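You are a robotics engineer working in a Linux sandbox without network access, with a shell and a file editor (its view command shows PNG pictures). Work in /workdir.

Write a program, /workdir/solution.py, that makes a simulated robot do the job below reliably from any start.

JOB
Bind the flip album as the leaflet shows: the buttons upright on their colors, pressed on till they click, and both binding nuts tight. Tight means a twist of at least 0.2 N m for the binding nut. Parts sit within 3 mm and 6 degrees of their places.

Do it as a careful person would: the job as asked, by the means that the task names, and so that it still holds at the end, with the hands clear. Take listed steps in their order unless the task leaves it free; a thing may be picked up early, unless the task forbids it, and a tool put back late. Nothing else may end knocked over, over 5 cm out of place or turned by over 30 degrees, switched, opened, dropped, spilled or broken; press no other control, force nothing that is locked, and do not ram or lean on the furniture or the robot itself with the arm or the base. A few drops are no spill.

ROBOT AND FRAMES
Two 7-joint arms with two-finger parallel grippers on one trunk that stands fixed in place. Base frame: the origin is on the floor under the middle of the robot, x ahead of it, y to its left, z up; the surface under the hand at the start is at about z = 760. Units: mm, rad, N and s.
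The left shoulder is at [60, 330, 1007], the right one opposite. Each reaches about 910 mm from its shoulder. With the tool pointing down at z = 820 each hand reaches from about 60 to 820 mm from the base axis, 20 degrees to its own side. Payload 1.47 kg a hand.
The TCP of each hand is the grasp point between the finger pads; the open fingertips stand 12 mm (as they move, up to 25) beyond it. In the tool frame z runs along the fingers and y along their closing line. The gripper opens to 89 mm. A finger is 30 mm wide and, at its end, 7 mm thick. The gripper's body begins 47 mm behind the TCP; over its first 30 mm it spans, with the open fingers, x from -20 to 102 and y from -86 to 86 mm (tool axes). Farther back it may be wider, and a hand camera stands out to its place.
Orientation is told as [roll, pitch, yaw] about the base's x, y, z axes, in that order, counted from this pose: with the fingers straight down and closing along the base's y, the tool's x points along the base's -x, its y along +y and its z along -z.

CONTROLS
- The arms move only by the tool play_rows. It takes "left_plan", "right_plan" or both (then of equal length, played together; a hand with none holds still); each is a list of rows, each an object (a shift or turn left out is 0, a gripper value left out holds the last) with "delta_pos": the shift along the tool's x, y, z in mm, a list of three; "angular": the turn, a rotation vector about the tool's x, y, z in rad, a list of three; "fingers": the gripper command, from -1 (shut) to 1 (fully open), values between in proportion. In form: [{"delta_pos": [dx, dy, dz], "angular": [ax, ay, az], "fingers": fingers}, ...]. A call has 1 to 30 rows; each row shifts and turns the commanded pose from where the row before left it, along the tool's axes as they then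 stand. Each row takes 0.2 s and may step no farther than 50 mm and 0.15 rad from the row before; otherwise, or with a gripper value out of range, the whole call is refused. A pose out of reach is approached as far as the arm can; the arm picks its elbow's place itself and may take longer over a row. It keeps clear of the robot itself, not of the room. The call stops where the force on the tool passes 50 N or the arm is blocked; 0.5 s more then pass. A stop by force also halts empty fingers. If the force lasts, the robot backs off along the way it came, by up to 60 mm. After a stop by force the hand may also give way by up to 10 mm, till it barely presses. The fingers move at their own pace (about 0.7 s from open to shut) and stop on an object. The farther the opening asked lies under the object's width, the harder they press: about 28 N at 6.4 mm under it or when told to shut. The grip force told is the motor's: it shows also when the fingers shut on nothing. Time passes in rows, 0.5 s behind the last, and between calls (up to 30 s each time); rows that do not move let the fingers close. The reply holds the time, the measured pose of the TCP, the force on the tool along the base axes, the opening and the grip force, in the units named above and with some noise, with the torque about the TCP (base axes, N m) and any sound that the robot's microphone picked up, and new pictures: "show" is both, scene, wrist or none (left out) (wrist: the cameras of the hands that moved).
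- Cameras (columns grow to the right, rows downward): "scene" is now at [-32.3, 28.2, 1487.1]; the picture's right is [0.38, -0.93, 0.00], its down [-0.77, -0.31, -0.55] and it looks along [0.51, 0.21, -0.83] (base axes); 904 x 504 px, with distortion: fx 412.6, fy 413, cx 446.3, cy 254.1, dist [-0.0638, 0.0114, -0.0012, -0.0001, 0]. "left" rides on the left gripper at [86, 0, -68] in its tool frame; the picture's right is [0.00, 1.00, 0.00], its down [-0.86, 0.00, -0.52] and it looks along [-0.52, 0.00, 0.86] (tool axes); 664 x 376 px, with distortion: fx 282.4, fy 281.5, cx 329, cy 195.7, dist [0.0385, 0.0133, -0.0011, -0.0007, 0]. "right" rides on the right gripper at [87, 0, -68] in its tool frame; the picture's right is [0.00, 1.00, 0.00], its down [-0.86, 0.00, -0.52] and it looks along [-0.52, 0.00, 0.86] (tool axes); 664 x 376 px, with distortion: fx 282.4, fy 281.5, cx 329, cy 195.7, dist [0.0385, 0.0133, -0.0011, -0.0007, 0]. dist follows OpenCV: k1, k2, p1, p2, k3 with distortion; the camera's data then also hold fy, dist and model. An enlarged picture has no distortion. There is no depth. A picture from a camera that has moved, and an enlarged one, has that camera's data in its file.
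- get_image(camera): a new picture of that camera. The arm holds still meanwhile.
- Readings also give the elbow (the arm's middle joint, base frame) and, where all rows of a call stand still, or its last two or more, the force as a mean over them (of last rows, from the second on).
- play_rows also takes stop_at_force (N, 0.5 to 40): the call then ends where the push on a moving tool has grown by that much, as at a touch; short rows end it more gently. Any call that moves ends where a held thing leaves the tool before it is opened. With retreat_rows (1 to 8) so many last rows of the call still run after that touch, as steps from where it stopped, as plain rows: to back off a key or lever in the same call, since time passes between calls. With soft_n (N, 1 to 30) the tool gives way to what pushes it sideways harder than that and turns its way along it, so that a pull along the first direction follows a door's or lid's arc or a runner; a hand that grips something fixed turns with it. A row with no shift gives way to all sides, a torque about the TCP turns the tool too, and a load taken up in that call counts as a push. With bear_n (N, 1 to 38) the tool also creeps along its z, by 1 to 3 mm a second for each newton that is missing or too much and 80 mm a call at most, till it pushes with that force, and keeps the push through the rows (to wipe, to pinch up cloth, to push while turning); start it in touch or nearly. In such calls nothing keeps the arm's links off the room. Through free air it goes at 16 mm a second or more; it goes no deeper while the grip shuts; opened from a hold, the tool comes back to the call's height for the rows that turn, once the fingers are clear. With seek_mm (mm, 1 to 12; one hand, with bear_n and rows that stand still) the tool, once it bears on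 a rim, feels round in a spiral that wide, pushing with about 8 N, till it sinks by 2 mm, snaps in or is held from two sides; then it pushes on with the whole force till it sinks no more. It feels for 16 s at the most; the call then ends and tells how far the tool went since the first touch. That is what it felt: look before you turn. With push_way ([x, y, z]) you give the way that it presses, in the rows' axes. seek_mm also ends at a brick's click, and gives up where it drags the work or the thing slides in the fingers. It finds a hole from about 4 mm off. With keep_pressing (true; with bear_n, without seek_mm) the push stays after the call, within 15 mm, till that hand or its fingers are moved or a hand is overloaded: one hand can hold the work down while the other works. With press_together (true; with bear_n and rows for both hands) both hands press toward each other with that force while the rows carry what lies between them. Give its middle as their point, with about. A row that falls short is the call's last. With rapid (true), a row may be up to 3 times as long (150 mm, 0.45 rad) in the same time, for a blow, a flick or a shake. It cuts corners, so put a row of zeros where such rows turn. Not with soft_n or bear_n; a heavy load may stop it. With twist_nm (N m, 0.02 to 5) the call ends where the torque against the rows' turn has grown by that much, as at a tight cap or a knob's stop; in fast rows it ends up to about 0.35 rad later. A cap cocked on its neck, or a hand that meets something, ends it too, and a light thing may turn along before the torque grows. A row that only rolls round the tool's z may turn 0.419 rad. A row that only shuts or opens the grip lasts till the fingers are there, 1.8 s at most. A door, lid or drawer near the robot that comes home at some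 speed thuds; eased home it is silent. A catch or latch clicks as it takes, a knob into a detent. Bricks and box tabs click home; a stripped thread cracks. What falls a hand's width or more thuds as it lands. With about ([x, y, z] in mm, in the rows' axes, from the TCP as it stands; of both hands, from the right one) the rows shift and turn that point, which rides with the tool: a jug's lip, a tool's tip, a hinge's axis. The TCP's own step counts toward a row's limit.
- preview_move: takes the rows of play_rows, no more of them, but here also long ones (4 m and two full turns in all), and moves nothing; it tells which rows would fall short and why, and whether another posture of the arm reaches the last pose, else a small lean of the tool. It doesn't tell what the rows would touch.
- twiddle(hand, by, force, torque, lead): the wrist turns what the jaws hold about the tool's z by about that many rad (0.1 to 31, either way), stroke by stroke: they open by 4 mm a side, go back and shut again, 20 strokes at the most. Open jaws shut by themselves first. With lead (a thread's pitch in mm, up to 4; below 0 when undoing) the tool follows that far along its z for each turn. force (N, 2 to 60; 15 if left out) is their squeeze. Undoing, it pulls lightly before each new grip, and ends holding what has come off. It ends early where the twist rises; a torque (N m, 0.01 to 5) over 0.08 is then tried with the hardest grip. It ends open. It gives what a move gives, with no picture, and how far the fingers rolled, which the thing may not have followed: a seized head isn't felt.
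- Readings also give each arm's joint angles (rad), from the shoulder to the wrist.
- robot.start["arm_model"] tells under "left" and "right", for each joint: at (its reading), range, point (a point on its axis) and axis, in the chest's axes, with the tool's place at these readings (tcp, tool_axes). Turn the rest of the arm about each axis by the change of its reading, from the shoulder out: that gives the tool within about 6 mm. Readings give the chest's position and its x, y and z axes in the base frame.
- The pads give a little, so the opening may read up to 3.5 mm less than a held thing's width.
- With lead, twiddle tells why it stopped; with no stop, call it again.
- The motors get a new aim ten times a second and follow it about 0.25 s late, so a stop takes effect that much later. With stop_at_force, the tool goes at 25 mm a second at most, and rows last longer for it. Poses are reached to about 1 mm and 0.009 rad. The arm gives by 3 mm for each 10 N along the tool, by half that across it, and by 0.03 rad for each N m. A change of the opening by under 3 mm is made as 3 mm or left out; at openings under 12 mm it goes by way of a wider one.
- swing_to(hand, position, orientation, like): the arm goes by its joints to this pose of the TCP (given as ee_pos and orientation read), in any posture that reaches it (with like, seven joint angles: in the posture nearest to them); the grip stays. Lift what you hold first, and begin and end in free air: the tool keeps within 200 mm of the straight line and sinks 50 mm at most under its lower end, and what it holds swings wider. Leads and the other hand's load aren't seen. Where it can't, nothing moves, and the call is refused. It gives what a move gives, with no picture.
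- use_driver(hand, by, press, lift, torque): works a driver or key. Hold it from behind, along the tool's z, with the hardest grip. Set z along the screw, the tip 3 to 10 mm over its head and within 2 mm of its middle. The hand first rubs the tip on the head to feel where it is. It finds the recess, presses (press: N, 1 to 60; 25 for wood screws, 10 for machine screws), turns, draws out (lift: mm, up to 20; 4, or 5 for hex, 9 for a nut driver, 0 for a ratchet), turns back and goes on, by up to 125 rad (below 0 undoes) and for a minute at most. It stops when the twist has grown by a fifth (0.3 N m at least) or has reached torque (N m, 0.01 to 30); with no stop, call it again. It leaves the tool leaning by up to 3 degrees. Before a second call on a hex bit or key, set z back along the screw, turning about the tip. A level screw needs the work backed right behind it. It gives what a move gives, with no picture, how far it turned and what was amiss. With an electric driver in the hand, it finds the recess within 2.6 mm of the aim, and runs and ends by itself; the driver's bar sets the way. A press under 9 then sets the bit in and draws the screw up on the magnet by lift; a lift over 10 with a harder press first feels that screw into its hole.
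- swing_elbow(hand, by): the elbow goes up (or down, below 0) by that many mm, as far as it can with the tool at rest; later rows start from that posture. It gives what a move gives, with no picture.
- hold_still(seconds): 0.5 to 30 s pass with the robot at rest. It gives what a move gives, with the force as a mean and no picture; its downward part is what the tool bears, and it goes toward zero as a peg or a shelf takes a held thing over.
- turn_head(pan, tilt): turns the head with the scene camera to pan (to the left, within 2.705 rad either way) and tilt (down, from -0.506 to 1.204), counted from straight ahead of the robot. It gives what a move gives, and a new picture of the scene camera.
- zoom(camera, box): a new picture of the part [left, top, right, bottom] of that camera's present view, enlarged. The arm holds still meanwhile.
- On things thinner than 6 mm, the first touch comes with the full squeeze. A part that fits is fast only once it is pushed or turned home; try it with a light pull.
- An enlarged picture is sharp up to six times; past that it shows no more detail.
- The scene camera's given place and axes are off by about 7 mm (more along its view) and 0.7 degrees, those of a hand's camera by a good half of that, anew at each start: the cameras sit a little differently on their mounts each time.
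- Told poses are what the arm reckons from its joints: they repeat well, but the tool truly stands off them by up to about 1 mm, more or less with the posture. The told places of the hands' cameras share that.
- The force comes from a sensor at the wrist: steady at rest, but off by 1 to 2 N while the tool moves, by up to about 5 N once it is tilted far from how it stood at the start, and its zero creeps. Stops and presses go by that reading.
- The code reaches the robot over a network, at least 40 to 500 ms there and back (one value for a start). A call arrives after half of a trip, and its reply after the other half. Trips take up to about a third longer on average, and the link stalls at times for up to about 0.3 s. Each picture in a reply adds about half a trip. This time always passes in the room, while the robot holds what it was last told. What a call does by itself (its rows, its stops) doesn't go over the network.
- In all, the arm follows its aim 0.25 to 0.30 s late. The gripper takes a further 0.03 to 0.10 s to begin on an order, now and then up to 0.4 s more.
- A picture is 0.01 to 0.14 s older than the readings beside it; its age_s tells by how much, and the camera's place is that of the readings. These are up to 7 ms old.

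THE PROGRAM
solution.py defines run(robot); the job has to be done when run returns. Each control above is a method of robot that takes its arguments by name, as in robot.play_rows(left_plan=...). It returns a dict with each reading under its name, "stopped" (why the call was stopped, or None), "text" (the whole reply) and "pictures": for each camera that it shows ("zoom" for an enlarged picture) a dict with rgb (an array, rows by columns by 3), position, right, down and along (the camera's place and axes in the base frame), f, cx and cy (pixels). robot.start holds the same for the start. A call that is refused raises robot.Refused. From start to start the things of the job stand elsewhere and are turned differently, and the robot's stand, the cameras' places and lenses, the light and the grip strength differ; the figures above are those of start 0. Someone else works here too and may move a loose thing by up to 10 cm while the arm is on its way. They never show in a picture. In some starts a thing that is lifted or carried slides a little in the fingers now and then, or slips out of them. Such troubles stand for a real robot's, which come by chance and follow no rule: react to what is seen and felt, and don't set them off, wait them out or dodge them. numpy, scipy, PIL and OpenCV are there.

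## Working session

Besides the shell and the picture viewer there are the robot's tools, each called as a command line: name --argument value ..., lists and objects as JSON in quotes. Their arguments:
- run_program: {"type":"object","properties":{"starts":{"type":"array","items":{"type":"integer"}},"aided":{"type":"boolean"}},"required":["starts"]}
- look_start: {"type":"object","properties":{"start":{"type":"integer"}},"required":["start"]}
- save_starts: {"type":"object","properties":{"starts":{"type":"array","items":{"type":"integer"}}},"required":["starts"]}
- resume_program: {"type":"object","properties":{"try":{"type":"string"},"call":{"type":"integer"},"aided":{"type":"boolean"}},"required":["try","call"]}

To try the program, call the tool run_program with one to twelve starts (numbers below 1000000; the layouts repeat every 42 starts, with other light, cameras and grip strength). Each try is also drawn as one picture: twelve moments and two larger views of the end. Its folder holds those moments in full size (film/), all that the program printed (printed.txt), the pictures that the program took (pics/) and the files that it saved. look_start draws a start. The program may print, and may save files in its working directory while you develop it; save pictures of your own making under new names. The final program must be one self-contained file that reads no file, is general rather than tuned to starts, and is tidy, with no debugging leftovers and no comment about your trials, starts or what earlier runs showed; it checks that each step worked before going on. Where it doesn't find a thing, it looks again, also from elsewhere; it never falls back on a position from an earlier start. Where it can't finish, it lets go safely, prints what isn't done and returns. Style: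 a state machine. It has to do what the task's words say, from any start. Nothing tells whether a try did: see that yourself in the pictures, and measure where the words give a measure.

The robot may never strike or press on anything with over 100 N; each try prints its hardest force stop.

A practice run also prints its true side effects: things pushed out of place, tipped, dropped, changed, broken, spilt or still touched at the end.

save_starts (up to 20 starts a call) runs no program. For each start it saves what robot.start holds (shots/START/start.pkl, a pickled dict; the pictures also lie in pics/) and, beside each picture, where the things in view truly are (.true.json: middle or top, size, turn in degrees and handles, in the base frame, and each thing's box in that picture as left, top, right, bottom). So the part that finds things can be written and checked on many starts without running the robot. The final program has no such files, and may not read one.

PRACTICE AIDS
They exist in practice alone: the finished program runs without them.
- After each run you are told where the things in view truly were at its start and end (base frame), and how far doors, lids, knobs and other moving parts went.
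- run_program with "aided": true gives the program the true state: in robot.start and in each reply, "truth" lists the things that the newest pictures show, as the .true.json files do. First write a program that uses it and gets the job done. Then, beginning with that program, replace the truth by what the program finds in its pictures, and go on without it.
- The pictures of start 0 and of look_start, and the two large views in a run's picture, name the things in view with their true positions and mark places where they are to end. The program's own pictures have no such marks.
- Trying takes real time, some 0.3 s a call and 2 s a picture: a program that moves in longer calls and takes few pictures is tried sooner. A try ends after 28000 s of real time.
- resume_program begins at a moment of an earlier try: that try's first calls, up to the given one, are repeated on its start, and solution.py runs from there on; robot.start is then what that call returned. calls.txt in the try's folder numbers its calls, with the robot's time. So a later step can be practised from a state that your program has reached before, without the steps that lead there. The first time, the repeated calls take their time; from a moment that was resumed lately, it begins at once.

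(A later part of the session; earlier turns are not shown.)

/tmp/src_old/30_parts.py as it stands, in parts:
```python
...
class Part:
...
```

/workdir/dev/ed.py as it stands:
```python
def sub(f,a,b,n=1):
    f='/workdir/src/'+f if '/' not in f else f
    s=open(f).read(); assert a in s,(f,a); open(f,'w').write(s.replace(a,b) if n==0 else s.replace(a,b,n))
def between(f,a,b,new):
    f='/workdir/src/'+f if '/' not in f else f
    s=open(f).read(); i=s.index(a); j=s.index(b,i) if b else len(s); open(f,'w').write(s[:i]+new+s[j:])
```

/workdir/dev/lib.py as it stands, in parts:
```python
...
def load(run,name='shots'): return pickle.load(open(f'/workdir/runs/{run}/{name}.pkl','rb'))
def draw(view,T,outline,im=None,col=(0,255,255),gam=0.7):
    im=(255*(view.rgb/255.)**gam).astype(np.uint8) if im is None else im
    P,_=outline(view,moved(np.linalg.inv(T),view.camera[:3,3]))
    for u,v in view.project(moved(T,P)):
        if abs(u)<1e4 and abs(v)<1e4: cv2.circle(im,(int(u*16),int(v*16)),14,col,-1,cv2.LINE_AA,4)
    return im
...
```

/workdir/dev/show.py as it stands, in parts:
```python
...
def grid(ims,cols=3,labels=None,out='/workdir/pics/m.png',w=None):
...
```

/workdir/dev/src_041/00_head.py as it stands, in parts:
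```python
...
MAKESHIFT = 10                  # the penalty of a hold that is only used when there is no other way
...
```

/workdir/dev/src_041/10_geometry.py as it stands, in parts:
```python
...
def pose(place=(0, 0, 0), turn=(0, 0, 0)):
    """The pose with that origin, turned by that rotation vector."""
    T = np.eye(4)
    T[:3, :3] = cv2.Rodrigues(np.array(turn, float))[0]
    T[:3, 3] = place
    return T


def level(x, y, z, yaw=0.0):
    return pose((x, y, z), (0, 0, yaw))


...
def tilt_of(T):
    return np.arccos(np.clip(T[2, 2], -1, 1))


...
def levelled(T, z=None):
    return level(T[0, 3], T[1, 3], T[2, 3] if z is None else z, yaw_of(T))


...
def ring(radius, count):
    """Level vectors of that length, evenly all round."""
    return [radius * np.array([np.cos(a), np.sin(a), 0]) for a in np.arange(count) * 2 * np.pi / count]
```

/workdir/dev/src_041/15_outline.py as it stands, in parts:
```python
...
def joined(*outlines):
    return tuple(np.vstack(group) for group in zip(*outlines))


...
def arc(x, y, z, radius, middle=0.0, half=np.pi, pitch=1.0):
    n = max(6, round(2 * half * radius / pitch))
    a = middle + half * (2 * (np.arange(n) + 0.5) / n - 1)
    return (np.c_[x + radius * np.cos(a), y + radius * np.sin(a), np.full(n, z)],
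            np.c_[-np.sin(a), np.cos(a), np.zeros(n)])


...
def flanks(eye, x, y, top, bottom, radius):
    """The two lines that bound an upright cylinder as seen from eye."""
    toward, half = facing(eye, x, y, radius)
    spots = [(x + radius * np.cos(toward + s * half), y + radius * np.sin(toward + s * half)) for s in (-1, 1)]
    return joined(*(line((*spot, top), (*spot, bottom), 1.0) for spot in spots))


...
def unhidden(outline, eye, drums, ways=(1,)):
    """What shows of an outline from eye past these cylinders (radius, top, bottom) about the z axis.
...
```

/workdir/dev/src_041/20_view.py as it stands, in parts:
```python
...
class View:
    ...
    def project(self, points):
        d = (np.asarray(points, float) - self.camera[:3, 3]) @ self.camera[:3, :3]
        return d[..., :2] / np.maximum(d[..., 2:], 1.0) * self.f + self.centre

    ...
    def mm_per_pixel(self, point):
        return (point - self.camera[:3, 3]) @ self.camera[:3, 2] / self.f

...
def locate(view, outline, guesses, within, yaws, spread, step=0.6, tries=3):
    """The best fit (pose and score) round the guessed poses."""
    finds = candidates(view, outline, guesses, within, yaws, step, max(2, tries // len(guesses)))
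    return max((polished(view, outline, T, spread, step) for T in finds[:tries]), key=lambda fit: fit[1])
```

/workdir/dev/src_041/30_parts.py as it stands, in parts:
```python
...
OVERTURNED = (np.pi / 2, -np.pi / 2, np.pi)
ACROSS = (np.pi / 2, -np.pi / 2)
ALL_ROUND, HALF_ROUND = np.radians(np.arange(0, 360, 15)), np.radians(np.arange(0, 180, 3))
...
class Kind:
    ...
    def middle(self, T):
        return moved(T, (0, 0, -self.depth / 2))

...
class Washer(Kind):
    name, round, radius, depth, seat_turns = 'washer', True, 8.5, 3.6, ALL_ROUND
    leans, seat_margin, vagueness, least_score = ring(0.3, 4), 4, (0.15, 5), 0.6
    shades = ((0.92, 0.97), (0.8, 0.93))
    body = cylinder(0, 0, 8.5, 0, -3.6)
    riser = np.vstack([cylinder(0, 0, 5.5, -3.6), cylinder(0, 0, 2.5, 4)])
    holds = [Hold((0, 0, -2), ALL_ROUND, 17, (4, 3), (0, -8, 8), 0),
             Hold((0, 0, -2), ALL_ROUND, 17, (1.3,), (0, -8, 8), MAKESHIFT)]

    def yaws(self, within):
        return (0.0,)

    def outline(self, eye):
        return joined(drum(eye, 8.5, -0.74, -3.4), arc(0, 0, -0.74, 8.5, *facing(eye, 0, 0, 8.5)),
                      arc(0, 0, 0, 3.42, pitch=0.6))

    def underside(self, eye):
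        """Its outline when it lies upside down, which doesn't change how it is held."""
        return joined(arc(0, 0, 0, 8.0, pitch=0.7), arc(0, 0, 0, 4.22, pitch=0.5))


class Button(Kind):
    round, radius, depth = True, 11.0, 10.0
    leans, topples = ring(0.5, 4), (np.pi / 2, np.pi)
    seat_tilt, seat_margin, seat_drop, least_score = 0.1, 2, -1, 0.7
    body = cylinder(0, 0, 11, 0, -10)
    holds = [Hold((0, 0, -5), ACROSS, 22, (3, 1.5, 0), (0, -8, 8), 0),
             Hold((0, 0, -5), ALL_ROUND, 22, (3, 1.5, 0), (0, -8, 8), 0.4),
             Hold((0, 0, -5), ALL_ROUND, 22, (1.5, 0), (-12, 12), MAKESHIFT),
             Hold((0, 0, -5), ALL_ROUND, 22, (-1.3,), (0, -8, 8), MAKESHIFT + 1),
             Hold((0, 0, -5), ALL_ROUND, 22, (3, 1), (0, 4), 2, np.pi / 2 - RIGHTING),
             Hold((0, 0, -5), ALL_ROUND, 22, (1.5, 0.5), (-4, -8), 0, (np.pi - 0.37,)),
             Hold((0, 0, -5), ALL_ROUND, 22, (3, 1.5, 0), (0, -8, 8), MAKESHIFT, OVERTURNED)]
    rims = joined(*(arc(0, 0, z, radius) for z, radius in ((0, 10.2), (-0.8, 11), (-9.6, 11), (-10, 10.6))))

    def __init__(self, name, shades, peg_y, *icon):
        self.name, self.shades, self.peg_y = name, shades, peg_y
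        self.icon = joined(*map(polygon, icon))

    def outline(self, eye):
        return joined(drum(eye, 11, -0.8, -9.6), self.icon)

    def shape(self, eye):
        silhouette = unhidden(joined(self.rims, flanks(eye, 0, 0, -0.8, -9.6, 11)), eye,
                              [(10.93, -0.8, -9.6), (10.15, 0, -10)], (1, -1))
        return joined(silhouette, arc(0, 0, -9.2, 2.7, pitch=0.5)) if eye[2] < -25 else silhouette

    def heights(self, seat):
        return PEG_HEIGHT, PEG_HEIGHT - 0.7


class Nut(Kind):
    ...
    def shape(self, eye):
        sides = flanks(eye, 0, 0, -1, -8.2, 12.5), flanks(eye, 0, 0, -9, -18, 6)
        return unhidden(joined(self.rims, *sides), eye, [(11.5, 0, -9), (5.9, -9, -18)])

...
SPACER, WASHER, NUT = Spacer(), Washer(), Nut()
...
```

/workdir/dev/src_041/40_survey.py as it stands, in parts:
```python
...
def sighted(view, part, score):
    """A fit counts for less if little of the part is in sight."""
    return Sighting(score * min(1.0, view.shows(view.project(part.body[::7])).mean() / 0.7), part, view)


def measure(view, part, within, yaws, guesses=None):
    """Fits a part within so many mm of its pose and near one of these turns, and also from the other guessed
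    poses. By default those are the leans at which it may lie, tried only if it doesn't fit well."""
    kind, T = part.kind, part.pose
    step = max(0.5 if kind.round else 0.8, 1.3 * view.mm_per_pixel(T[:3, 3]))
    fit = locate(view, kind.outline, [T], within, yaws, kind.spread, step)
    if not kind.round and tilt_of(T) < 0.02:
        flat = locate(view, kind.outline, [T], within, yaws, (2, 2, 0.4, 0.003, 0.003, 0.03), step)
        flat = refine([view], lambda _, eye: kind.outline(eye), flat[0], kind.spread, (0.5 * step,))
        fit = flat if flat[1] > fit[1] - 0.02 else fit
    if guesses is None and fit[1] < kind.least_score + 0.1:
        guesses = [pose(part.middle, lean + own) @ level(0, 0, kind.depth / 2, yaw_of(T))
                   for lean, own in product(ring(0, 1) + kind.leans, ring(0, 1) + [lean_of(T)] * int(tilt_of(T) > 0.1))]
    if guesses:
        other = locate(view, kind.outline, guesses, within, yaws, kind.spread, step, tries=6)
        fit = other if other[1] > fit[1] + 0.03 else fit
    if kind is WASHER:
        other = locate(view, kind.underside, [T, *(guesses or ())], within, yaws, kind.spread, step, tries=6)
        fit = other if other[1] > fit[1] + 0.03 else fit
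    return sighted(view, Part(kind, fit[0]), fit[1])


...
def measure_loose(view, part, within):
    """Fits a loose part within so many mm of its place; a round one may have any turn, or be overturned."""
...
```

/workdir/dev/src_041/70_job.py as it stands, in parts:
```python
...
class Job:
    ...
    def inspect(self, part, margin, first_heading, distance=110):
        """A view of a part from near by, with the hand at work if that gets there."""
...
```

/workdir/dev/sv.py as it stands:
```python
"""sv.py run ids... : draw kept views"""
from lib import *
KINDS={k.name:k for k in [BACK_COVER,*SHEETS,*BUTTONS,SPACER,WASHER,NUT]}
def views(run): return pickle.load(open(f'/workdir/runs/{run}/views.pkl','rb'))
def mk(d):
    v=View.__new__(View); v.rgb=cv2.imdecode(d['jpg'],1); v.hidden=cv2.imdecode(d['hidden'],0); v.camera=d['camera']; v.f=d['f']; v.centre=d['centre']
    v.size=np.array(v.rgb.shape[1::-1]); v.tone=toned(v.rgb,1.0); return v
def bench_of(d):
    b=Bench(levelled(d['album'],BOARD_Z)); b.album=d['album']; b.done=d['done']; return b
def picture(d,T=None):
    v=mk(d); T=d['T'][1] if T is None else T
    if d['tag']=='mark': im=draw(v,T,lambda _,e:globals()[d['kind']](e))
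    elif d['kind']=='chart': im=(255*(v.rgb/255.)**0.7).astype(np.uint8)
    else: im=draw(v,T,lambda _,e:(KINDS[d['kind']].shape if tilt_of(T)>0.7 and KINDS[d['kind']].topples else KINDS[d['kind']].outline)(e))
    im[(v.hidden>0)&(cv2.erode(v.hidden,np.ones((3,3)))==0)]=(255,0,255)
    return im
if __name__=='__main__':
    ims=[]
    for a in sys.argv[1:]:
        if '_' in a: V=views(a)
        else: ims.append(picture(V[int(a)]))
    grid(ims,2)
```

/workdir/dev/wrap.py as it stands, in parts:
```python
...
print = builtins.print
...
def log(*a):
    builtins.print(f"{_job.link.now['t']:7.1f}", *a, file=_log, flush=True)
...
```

View /workdir/pics/m.png

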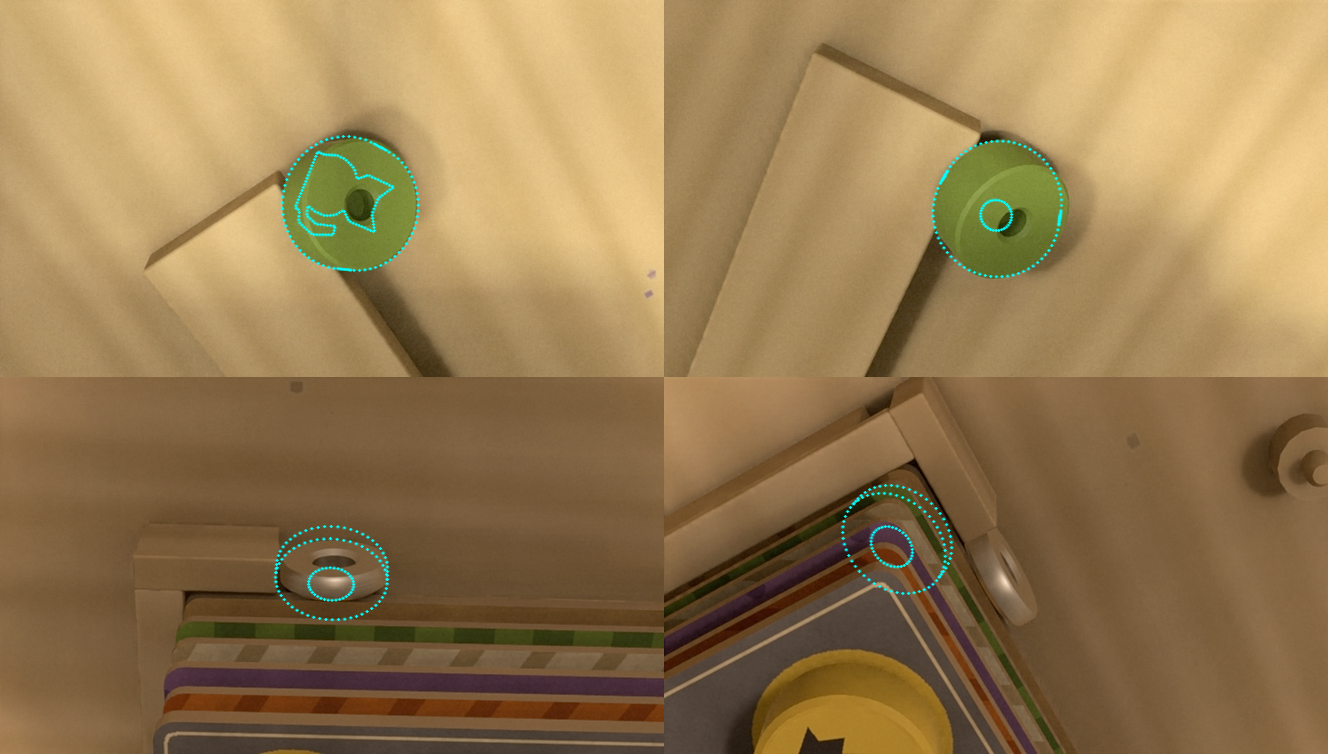

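```bash
cd /workdir/dev; export OMP_NUM_THREADS=1; cat > l4.py <<'E'
from sv import *
import os
C=[]
for run in sorted(os.path.basename(p) for p in glob.glob('/workdir/runs/0[34][0-9]_start*')):
    if not os.path.exists(f'/workdir/runs/{run}/views.pkl'): continue
    L=open(f'/workdir/runs/{run}/log.txt').read()
    import re
    ids=[int(m) for m in re.findall(r'measure#(\d+) [a-z ]+ [\d.]+ shift \[[^\]]*\] tilt',L)]
    if not ids: continue
    V=views(run)
    for i in ids:
        d=V[i]; k=KINDS[d['kind']]
        if not k.round or not d['truth'] or k is NUT: continue
        c=k.middle(d['T'][0])
        tt=[t for t in d['truth'] if t['name']==k.name and np.linalg.norm(c-t['centre'])<18]
        d=dict(d); d['t_']=tt[0] if tt else None; d['truth']=None
        C.append((run,i,d))
pickle.dump(C,open('/tmp/round.pkl','wb'))
print(len(C), Counter((d['kind'].split()[-1], None if d['t_'] is None else int(round(d['t_']['tilt']/15))*15) for _,_,d in C))
E
python l4.py
```

```text
335 Counter({('button', 0): 98, ('washer', None): 63, ('washer', 0): 42, ('button', None): 36, ('washer', 180): 22, ('button', 30): 20, ('button', 90): 18, ('button', 15): 11, ('button', 150): 8, ('washer', 90): 8, ('button', 180): 6, ('button', 45): 3})
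```

```bash
cd /workdir/dev; export OMP_NUM_THREADS=1; cat > l5.py <<'E'
from sv import *
C=pickle.load(open('/tmp/round.pkl','rb'))
ims=[]
for want in (180,90,0):
    S=[c for c in C if c[2]['kind']=='washer' and c[2]['t_'] and abs(c[2]['t_']['tilt']-want)<20]
    for run,i,d in S[::max(1,len(S)//8)][:8]:
        v=mk(d); u=v.project(np.array(d['t_']['centre'])); r=int(15/v.mm_per_pixel(np.array(d['t_']['centre'])))
        im=cv2.getRectSubPix((255*(v.rgb/255.)**0.7).astype(np.uint8),(2*r,2*r),tuple(map(float,u))); im=cv2.resize(im,(200,200),interpolation=cv2.INTER_CUBIC)
        cv2.putText(im,f'{run[:3]}_{run[9:]} {i}',(2,12),0,0.45,(0,255,255)); ims.append(im)
grid(ims,8)
E
python l5.py
```

```text
(no output)
```

View /workdir/pics/m.png

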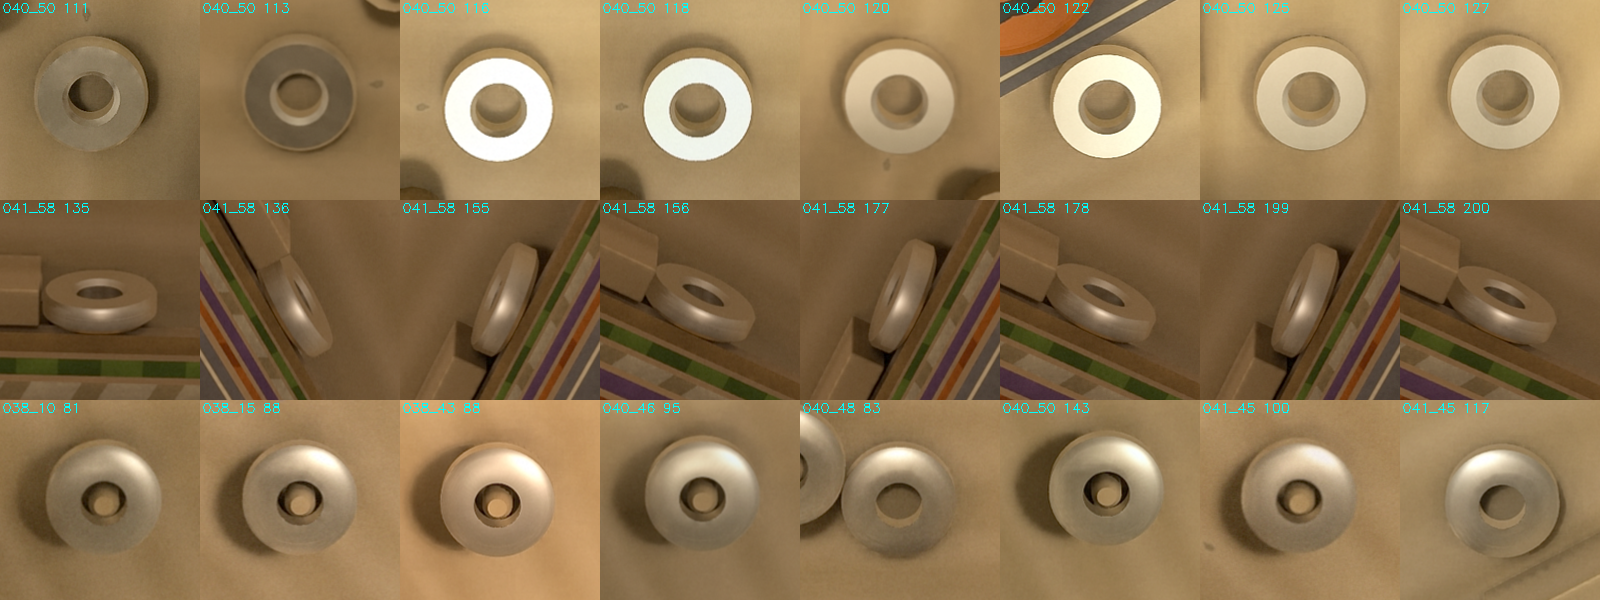

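```bash
cd /workdir; export OMP_NUM_THREADS=1; PYTHONPATH=dev python - <<'E'
from ed import *
import inspect
print(inspect.getsource(sub)); print(inspect.getsource(between))
P='30_parts'
E
cat dev/ed.py
```

```text
def sub(f,a,b,n=1):
    f='/workdir/src/'+f if '/' not in f else f
    s=open(f).read(); assert a in s,(f,a); open(f,'w').write(s.replace(a,b) if n==0 else s.replace(a,b,n))

def between(f,a,b,new):
    f='/workdir/src/'+f if '/' not in f else f
    s=open(f).read(); i=s.index(a); j=s.index(b,i) if b else len(s); open(f,'w').write(s[:i]+new+s[j:])

def sub(f,a,b,n=1):
    f='/workdir/src/'+f if '/' not in f else f
    s=open(f).read(); assert a in s,(f,a); open(f,'w').write(s.replace(a,b) if n==0 else s.replace(a,b,n))
def between(f,a,b,new):
    f='/workdir/src/'+f if '/' not in f else f
    s=open(f).read(); i=s.index(a); j=s.index(b,i) if b else len(s); open(f,'w').write(s[:i]+new+s[j:])
```

```bash
cd /workdir; export OMP_NUM_THREADS=1; cat > dev/l6.py <<'E'
from sv import *
C=pickle.load(open('/tmp/round.pkl','rb'))
C=[c for c in C if sys.argv[2] in c[2]['kind']]
if len(sys.argv)>3: C=[c for n,c in enumerate(C) if not(c[2]['t_'] and c[2]['t_']['tilt']<5) or n%int(sys.argv[3])==0]
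for run,i,d in C[int(sys.argv[1])::2]:
    k=KINDS[d['kind']]; t=d['t_']; t0=time.time(); v=mk(d)
    s=measure_loose(v,Part(k,d['T'][0]),12); tl=np.degrees(tilt_of(s.part.pose))
    if t: 
        e=np.linalg.norm(s.part.middle-t['centre']); ok=abs(tl-t['tilt'])<17 and e<6
        verdict=('ok' if ok else 'WRONG') if s.score>=k.least_score else ('LOW' if ok else 'MISS')
    else: e=0; verdict='FALSE' if s.score>=k.least_score else 'none'
    print(verdict,t and t['tilt'],run,i,k.name,f'{s.score:.2f} tilt {tl:.0f} err {e:.1f} {time.time()-t0:.1f}s',flush=True)
E
cat > dev/two.sh <<'E'
#!/bin/bash
cd /workdir/dev; export OMP_NUM_THREADS=1
f=$1; shift
(python $f 0 "$@" > /tmp/a0 & python $f 1 "$@" > /tmp/a1; wait); sort /tmp/a0 /tmp/a1
E
chmod +x dev/two.sh
PYTHONPATH=dev python - <<'E'
from ed import *
P='30_parts.py'
sub(P,"""    leans, seat_margin, vagueness, least_score = ring(0.3, 4), 4, (0.15, 5), 0.6
""","""    leans, topples = ring(0.3, 4), TOPPLES
    seat_margin, vagueness, least_score = 4, (0.15, 5), 0.6
""")
between(P,"    def underside(self, eye):","class Button","""    def shape(self, eye):
        return unhidden(joined(self.rims, flanks(eye, 0, 0, -0.74, -3.1, 8.5)), eye, [(7.9, -0.05, -3.55)])


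""")
sub(P,"""(1.3,), (0, -8, 8), MAKESHIFT)]
""","""(1.3,), (0, -8, 8), MAKESHIFT)]
    rims = joined(*(arc(0, 0, z, radius, pitch=0.6) for z, radius in ((0, 3.42), (-0.74, 8.5), (-3.6, 8.0), (-3.6, 4.22))))
""")
sub(P,"ring(0.5, 4), (np.pi / 2, np.pi)","ring(0.5, 4), TOPPLES")
sub(P,"ACROSS = (","TOPPLES = np.radians([60, 90, 120, 150, 180])\nACROSS = (")
between('40_survey.py',"    if kind is WASHER:","    return sighted(view, Part(kind, fit[0])","")
E
dev/two.sh l6.py washer > /tmp/w.txt; cut -d' ' -f1,2 /tmp/w.txt | sort | uniq -c; grep -v '^none\|^ok 0 ' /tmp/w.txt
```

```text
Traceback (most recent call last):
  File "/workdir/dev/l6.py", line 7, in <module>
    s=measure_loose(v,Part(k,d['T'][0]),12); tl=np.degrees(tilt_of(s.part.pose))
  File "/workdir/src/40_survey.py", line 81, in measure_loose
    if not kind.topples:
           ^^^^^^^^^^^^
ValueError: The truth value of an array with more than one element is ambiguous. Use a.any() or a.all()
Traceback (most recent call last):
  File "/workdir/dev/l6.py", line 7, in <module>
    s=measure_loose(v,Part(k,d['T'][0]),12); tl=np.degrees(tilt_of(s.part.pose))
  File "/workdir/src/40_survey.py", line 81, in measure_loose
    if not kind.topples:
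           ^^^^^^^^^^^^
ValueError: The truth value of an array with more than one element is ambiguous. Use a.any() or a.all()
```

```bash
cd /workdir; export OMP_NUM_THREADS=1; sed -i 's/^TOPPLES = .*/TOPPLES = tuple(np.radians([60, 90, 120, 150, 180]))/' src/30_parts.py
dev/two.sh l6.py washer > /tmp/w.txt; cut -d' ' -f1,2 /tmp/w.txt | sort | uniq -c; grep -v '^none\|^ok 0 ' /tmp/w.txt
```

```text
     26 FALSE None
      2 LOW 90
      3 MISS 180
      4 MISS 90
      1 WRONG 0
      6 WRONG 180
      1 WRONG 90
     37 none None
     41 ok 0
     13 ok 180
      1 ok 90
FALSE None 040_start51 106 washer 0.89 tilt 179 err 0.0 1.0s
FALSE None 040_start51 121 washer 0.79 tilt 57 err 0.0 1.0s
FALSE None 040_start51 122 washer 0.75 tilt 57 err 0.0 1.0s
FALSE None 040_start51 125 washer 0.78 tilt 57 err 0.0 1.0s
FALSE None 040_start51 126 washer 0.76 tilt 57 err 0.0 0.9s
FALSE None 040_start51 158 washer 0.78 tilt 89 err 0.0 1.0s
FALSE None 040_start51 159 washer 0.66 tilt 64 err 0.0 0.9s
FALSE None 040_start53 161 washer 0.77 tilt 89 err 0.0 0.9s
FALSE None 040_start53 184 washer 0.73 tilt 86 err 0.0 1.0s
FALSE None 040_start53 187 washer 0.69 tilt 97 err 0.0 1.0s
FALSE None 040_start53 194 washer 0.68 tilt 85 err 0.0 0.9s
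FALSE None 040_start53 195 washer 0.62 tilt 94 err 0.0 0.9s
FALSE None 040_start53 201 washer 0.71 tilt 114 err 0.0 1.0s
FALSE None 040_start53 202 washer 0.81 tilt 85 err 0.0 1.0s
FALSE None 040_start53 204 washer 0.78 tilt 113 err 0.0 1.0s
FALSE None 040_start53 205 washer 0.73 tilt 113 err 0.0 1.1s
FALSE None 040_start53 213 washer 0.62 tilt 87 err 0.0 0.9s
FALSE None 041_start45 130 washer 0.69 tilt 112 err 0.0 1.1s
FALSE None 041_start45 131 washer 0.76 tilt 87 err 0.0 1.0s
FALSE None 041_start45 150 washer 0.68 tilt 85 err 0.0 1.0s
FALSE None 041_start45 152 washer 0.64 tilt 93 err 0.0 0.9s
FALSE None 041_start45 162 washer 0.73 tilt 88 err 0.0 1.0s
FALSE None 041_start45 196 washer 0.68 tilt 85 err 0.0 1.0s
FALSE None 041_start45 198 washer 0.62 tilt 89 err 0.0 1.1s
FALSE None 041_start58 114 washer 0.90 tilt 180 err 0.0 0.9s
FALSE None 041_start58 127 washer 0.62 tilt 93 err 0.0 0.9s
LOW 90 041_start58 156 washer 0.60 tilt 90 err 2.9 1.0s
LOW 90 041_start58 178 washer 0.60 tilt 90 err 2.2 1.0s
MISS 180 040_start50 125 washer 0.58 tilt 151 err 6.6 0.9s
MISS 180 040_start50 126 washer 0.57 tilt 149 err 7.8 0.9s
MISS 180 040_start51 111 washer 0.59 tilt 151 err 6.3 0.9s
MISS 90 041_start58 136 washer 0.45 tilt 64 err 24.5 1.0s
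MISS 90 041_start58 155 washer 0.46 tilt 62 err 18.3 0.9s
MISS 90 041_start58 177 washer 0.41 tilt 63 err 5.7 1.0s
MISS 90 041_start58 199 washer 0.46 tilt 61 err 18.6 1.0s
WRONG 0 041_start45 103 washer 0.71 tilt 95 err 29.1 0.8s
WRONG 180 040_start50 111 washer 0.76 tilt 5 err 2.2 0.9s
WRONG 180 040_start50 113 washer 0.68 tilt 151 err 3.2 1.0s
WRONG 180 040_start51 107 washer 0.69 tilt 16 err 4.4 0.9s
WRONG 180 040_start51 110 washer 0.62 tilt 52 err 4.5 0.9s
WRONG 180 040_start51 142 washer 0.63 tilt 152 err 4.5 0.9s
WRONG 180 040_start51 144 washer 0.63 tilt 7 err 3.3 1.0s
WRONG 90 041_start58 135 washer 0.65 tilt 61 err 25.7 0.9s
ok 180 040_start50 112 washer 0.77 tilt 178 err 1.0 0.9s
ok 180 040_start50 115 washer 0.92 tilt 180 err 0.8 0.9s
ok 180 040_start50 116 washer 0.92 tilt 179 err 1.0 0.9s
ok 180 040_start50 117 washer 0.91 tilt 179 err 0.9 0.9s
ok 180 040_start50 118 washer 0.91 tilt 179 err 1.0 0.9s
ok 180 040_start50 119 washer 0.74 tilt 178 err 0.8 1.0s
ok 180 040_start50 120 washer 0.86 tilt 179 err 1.8 1.0s
ok 180 040_start50 121 washer 0.93 tilt 179 err 1.1 0.9s
ok 180 040_start50 122 washer 0.93 tilt 180 err 1.2 1.0s
ok 180 040_start50 123 washer 0.87 tilt 180 err 1.0 0.9s
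ok 180 040_start50 127 washer 0.94 tilt 179 err 1.4 0.9s
ok 180 040_start51 108 washer 0.91 tilt 179 err 0.7 1.0s
ok 180 041_start58 117 washer 0.80 tilt 179 err 1.6 0.9s
ok 90 041_start58 200 washer 0.60 tilt 90 err 1.1 0.9s
```

```bash
cd /workdir/dev; export OMP_NUM_THREADS=1; cat > l7.py <<'E'
from sv import *
C={(r,i):d for r,i,d in pickle.load(open('/tmp/round.pkl','rb'))}
ims=[]
for a in sys.argv[1:]:
    if '_' in a: run=a; continue
    d=C[run,int(a)]; k=KINDS[d['kind']]; v=mk(d); s=measure_loose(v,Part(k,d['T'][0]),12); T=s.part.pose
    im=draw(v,T,lambda _,e:(k.shape if tilt_of(T)>0.7 else k.outline)(e))
    im=cv2.resize(im,(398,226),interpolation=cv2.INTER_AREA); cv2.putText(im,f'{run} {a} {s.score:.2f} {np.degrees(tilt_of(T)):.0f}',(2,14),0,0.5,(0,255,255)); ims.append(im)
grid(ims,4)
E
python l7.py 040_start51 121 158 107 110 142 144 111 040_start53 161 202 204 041_start45 103 131 040_start50 111 113 125 041_start58 135
```

```text
(no output)
```

View /workdir/pics/m.png

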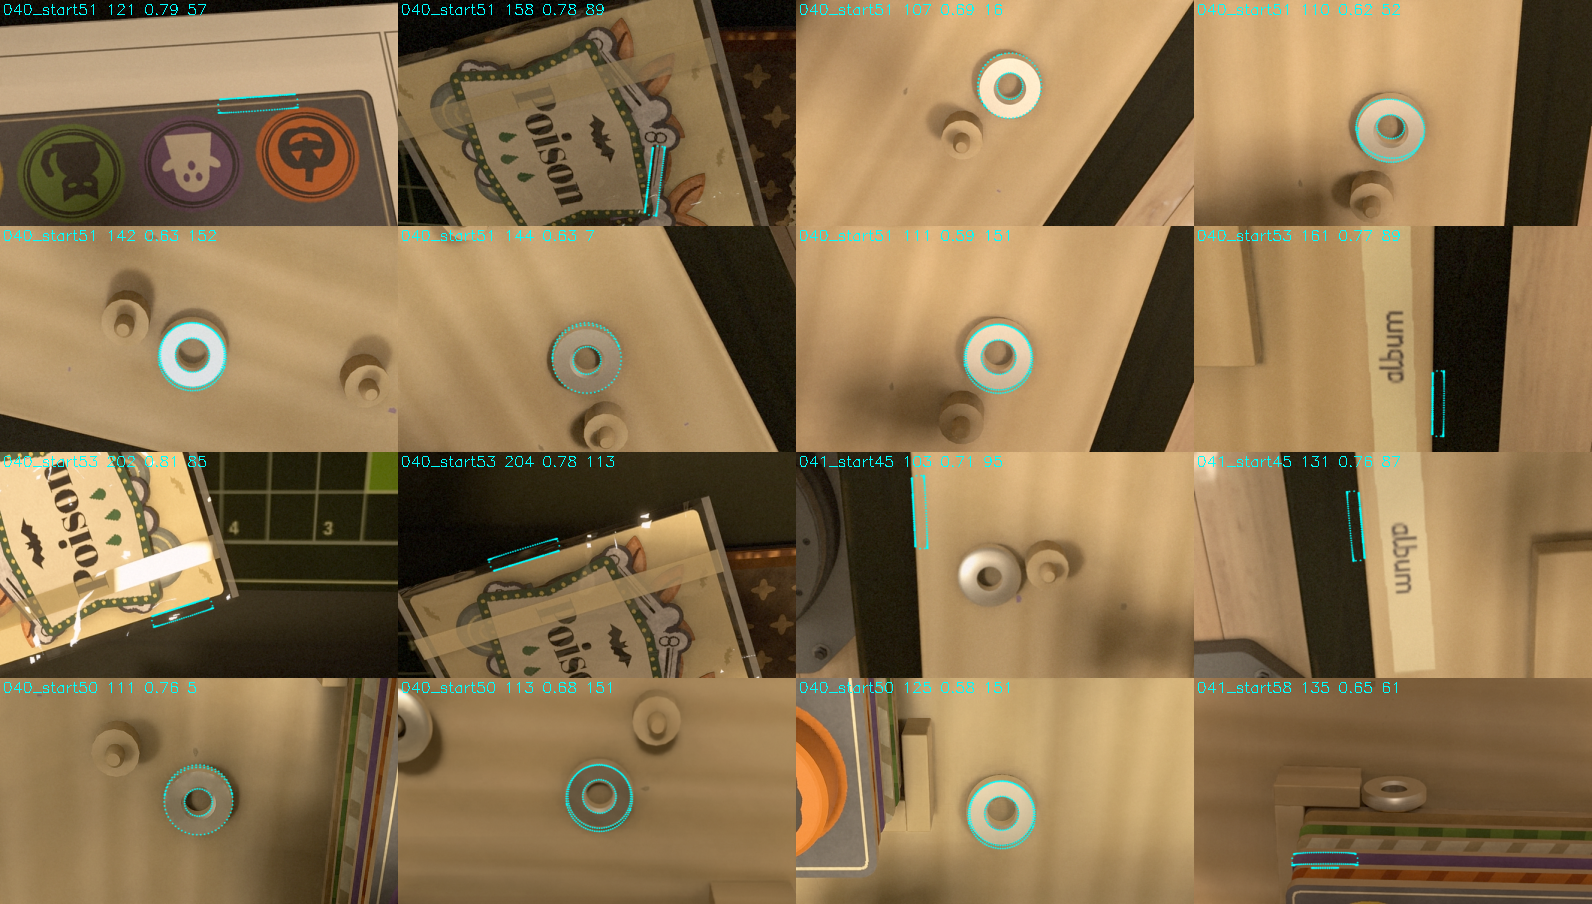

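```bash
cd /workdir/dev; export OMP_NUM_THREADS=1; cat > l8.py <<'E'
from sv import *
C=pickle.load(open('/tmp/round.pkl','rb'))
C=[c for c in C if c[2]['kind']=='washer' and c[2]['t_'] and c[2]['t_']['tilt'] in (0,180)]
k=WASHER
under=lambda eye: joined(arc(0, 0, 0, 8.0, pitch=0.7), arc(0, 0, 0, 4.22, pitch=0.5))
for run,i,d in C[int(sys.argv[1])::2]:
    v=mk(d); T=d['T'][0]; t=d['t_']
    step=max(0.5,1.3*v.mm_per_pixel(T[:3,3]))
    a=measure(v,Part(k,T),12,(0.0,))
    b=locate(v,under,[levelled(T)],12,(0.0,),k.spread,step,tries=6)
    F=pose(k.middle(T),(0,np.pi,0))@level(0,0,1.8)
    c=locate(v,k.shape,[F],12,(0.0,),k.spread,step,tries=3)
    c2=locate(v,k.shape,[F],12,(0.0,),(2,2,6,.05,.05,.1),step,tries=3)
    print(t['tilt'],run,i,f'dz {k.middle(T)[2]-t["centre"][2]:.1f} upright {a.score:.2f} under {b[1]:.2f} tilt {np.degrees(tilt_of(b[0])):.0f} shape {c[1]:.2f} {np.degrees(tilt_of(c[0])):.0f} shape2 {c2[1]:.2f} {np.degrees(tilt_of(c2[0])):.0f} dz {k.middle(c2[0])[2]-t["centre"][2]:.1f}')
E
./two.sh l8.py
```

```text
0 038_start10 81 dz 0.8 upright 0.77 under 0.47 tilt 3 shape 0.41 175 shape2 0.41 176 dz 6.3
0 038_start10 86 dz 0.8 upright 0.77 under 0.37 tilt 11 shape 0.48 166 shape2 0.49 168 dz 4.0
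0 038_start13 88 dz 0.8 upright 0.86 under 0.55 tilt 0 shape 0.56 171 shape2 0.53 172 dz 4.1
0 038_start13 93 dz 0.8 upright 0.86 under 0.55 tilt 1 shape 0.58 169 shape2 0.58 169 dz 3.1
0 038_start15 83 dz 0.8 upright 0.84 under 0.42 tilt 7 shape 0.54 169 shape2 0.51 170 dz 1.9
0 038_start15 88 dz 0.8 upright 0.85 under 0.47 tilt 8 shape 0.47 174 shape2 0.45 174 dz -3.5
0 038_start18 83 dz 0.8 upright 0.85 under 0.48 tilt 8 shape 0.55 171 shape2 0.54 172 dz 4.6
0 038_start18 88 dz 0.8 upright 0.82 under 0.45 tilt 8 shape 0.50 172 shape2 0.43 179 dz 3.5
0 038_start42 82 dz 0.8 upright 0.85 under 0.51 tilt 9 shape 0.55 170 shape2 0.58 171 dz 3.7
0 038_start42 87 dz 0.8 upright 0.83 under 0.50 tilt 1 shape 0.58 169 shape2 0.58 169 dz 2.7
0 038_start43 88 dz 0.8 upright 0.87 under 0.51 tilt 10 shape 0.54 169 shape2 0.53 170 dz 2.6
0 038_start43 93 dz 0.8 upright 0.85 under 0.55 tilt 1 shape 0.49 169 shape2 0.50 170 dz 2.6
0 038_start44 83 dz 0.8 upright 0.85 under 0.49 tilt 9 shape 0.53 171 shape2 0.55 172 dz 4.7
0 038_start44 88 dz 0.8 upright 0.85 under 0.40 tilt 7 shape 0.37 175 shape2 0.37 176 dz 1.1
0 040_start45 15 dz 0.8 upright 0.76 under 0.51 tilt 2 shape 0.51 169 shape2 0.49 169 dz 3.7
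0 040_start46 100 dz 0.8 upright 0.81 under 0.49 tilt 13 shape 0.53 160 shape2 0.52 168 dz 2.7
0 040_start46 95 dz 0.8 upright 0.85 under 0.48 tilt 8 shape 0.51 173 shape2 0.51 173 dz 5.9
0 040_start47 33 dz 0.8 upright 0.81 under 0.41 tilt 6 shape 0.48 172 shape2 0.43 175 dz 2.5
0 040_start48 80 dz 0.8 upright 0.85 under 0.47 tilt 8 shape 0.39 180 shape2 0.40 178 dz 3.0
0 040_start48 82 dz -0.1 upright 0.80 under 0.42 tilt 8 shape 0.49 178 shape2 0.52 176 dz 2.1
0 040_start48 83 dz -0.1 upright 0.73 under 0.36 tilt 7 shape 0.50 169 shape2 0.48 170 dz 6.0
0 040_start48 84 dz -0.2 upright 0.78 under 0.58 tilt 0 shape 0.46 172 shape2 0.45 172 dz 2.4
0 040_start48 89 dz 0.8 upright 0.85 under 0.42 tilt 7 shape 0.57 168 shape2 0.57 169 dz 2.5
0 040_start50 109 dz 0.8 upright 0.87 under 0.52 tilt 2 shape 0.56 168 shape2 0.57 169 dz 2.5
0 040_start50 138 dz -0.1 upright 0.87 under 0.64 tilt 0 shape 0.58 168 shape2 0.59 168 dz 1.9
0 040_start50 143 dz 0.8 upright 0.87 under 0.46 tilt 7 shape 0.52 172 shape2 0.53 172 dz 4.4
0 040_start51 140 dz 0.8 upright 0.87 under 0.48 tilt 11 shape 0.54 172 shape2 0.54 172 dz 4.7
0 040_start51 151 dz 0.0 upright 0.72 under 0.50 tilt 12 shape 0.47 169 shape2 0.41 176 dz -6.6
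0 040_start53 127 dz 0.8 upright 0.82 under 0.41 tilt 7 shape 0.49 169 shape2 0.46 171 dz 2.0
0 040_start53 141 dz 0.8 upright 0.86 under 0.55 tilt 0 shape 0.59 169 shape2 0.59 169 dz 2.8
0 041_start45 100 dz 0.8 upright 0.80 under 0.56 tilt 1 shape 0.53 170 shape2 0.50 171 dz 2.7
0 041_start45 103 dz 3.1 upright 0.70 under 0.47 tilt 11 shape 0.45 173 shape2 0.45 173 dz -1.4
0 041_start45 104 dz -0.2 upright 0.80 under 0.46 tilt 6 shape 0.48 174 shape2 0.52 174 dz -4.8
0 041_start45 115 dz 1.1 upright 0.75 under 0.47 tilt 6 shape 0.56 174 shape2 0.52 174 dz 5.2
0 041_start45 116 dz -0.3 upright 0.82 under 0.45 tilt 8 shape 0.54 169 shape2 0.53 169 dz 1.9
0 041_start45 117 dz -0.2 upright 0.87 under 0.48 tilt 12 shape 0.56 168 shape2 0.57 169 dz 3.4
0 041_start55 101 dz 0.8 upright 0.81 under 0.43 tilt 6 shape 0.45 173 shape2 0.46 174 dz 3.7
0 041_start55 104 dz 1.5 upright 0.80 under 0.45 tilt 6 shape 0.52 171 shape2 0.48 172 dz 0.5
0 041_start55 96 dz 0.8 upright 0.83 under 0.47 tilt 7 shape 0.52 173 shape2 0.52 173 dz 3.0
0 041_start56 111 dz 0.8 upright 0.84 under 0.47 tilt 10 shape 0.49 170 shape2 0.51 171 dz 3.0
0 041_start56 116 dz 0.8 upright 0.85 under 0.52 tilt 1 shape 0.61 169 shape2 0.61 170 dz 2.4
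0 041_start58 122 dz 0.8 upright 0.79 under 0.41 tilt 10 shape 0.48 169 shape2 0.50 170 dz 4.0
180 040_start50 111 dz -15.4 upright 0.76 under 0.44 tilt 10 shape 0.62 175 shape2 0.72 178 dz 1.1
180 040_start50 112 dz -0.3 upright 0.65 under 0.80 tilt 3 shape 0.69 177 shape2 0.76 177 dz 1.0
180 040_start50 113 dz -9.8 upright 0.69 under 0.87 tilt 5 shape 0.78 178 shape2 0.79 178 dz 0.3
180 040_start50 115 dz -0.2 upright 0.70 under 1.00 tilt 0 shape 0.92 179 shape2 0.92 179 dz 0.6
180 040_start50 116 dz 1.7 upright 0.73 under 1.00 tilt 0 shape 0.91 179 shape2 0.91 179 dz 0.5
180 040_start50 117 dz 1.6 upright 0.73 under 1.00 tilt 0 shape 0.90 179 shape2 0.90 179 dz 0.9
180 040_start50 118 dz 1.8 upright 0.74 under 1.00 tilt 0 shape 0.90 179 shape2 0.91 179 dz 0.5
180 040_start50 119 dz 1.7 upright 0.59 under 0.77 tilt 3 shape 0.68 176 shape2 0.69 176 dz 2.8
180 040_start50 120 dz 1.7 upright 0.60 under 0.98 tilt 1 shape 0.85 179 shape2 0.85 179 dz 1.6
180 040_start50 121 dz -0.2 upright 0.72 under 1.00 tilt 0 shape 0.93 179 shape2 0.93 179 dz 1.0
180 040_start50 122 dz -0.2 upright 0.66 under 1.00 tilt 0 shape 0.93 180 shape2 0.93 180 dz -0.1
180 040_start50 123 dz -0.2 upright 0.60 under 1.00 tilt 0 shape 0.87 179 shape2 0.86 180 dz 0.2
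180 040_start50 125 dz -15.2 upright 0.58 under 0.99 tilt 0 shape 0.59 171 shape2 0.91 179 dz 0.8
180 040_start50 126 dz -15.2 upright 0.62 under 1.00 tilt 1 shape 0.58 169 shape2 0.92 180 dz 0.3
180 040_start50 127 dz -0.2 upright 0.72 under 0.99 tilt 0 shape 0.93 179 shape2 0.93 179 dz 0.5
180 040_start51 107 dz 8.8 upright 0.69 under 0.99 tilt 1 shape 0.90 179 shape2 0.90 179 dz 0.4
180 040_start51 108 dz -4.1 upright 0.64 under 0.99 tilt 0 shape 0.90 179 shape2 0.90 179 dz 0.4
180 040_start51 110 dz -13.5 upright 0.59 under 0.95 tilt 0 shape 0.56 171 shape2 0.88 179 dz 0.3
180 040_start51 111 dz -13.5 upright 0.61 under 0.99 tilt 0 shape 0.59 171 shape2 0.87 179 dz 0.2
180 040_start51 142 dz -11.4 upright 0.60 under 1.00 tilt 0 shape 0.67 171 shape2 0.88 179 dz 1.3
180 040_start51 144 dz -14.1 upright 0.63 under 0.42 tilt 9 shape 0.74 177 shape2 0.73 177 dz 1.5
180 041_start58 117 dz -0.1 upright 0.70 under 0.84 tilt 1 shape 0.80 179 shape2 0.80 179 dz 1.4
```

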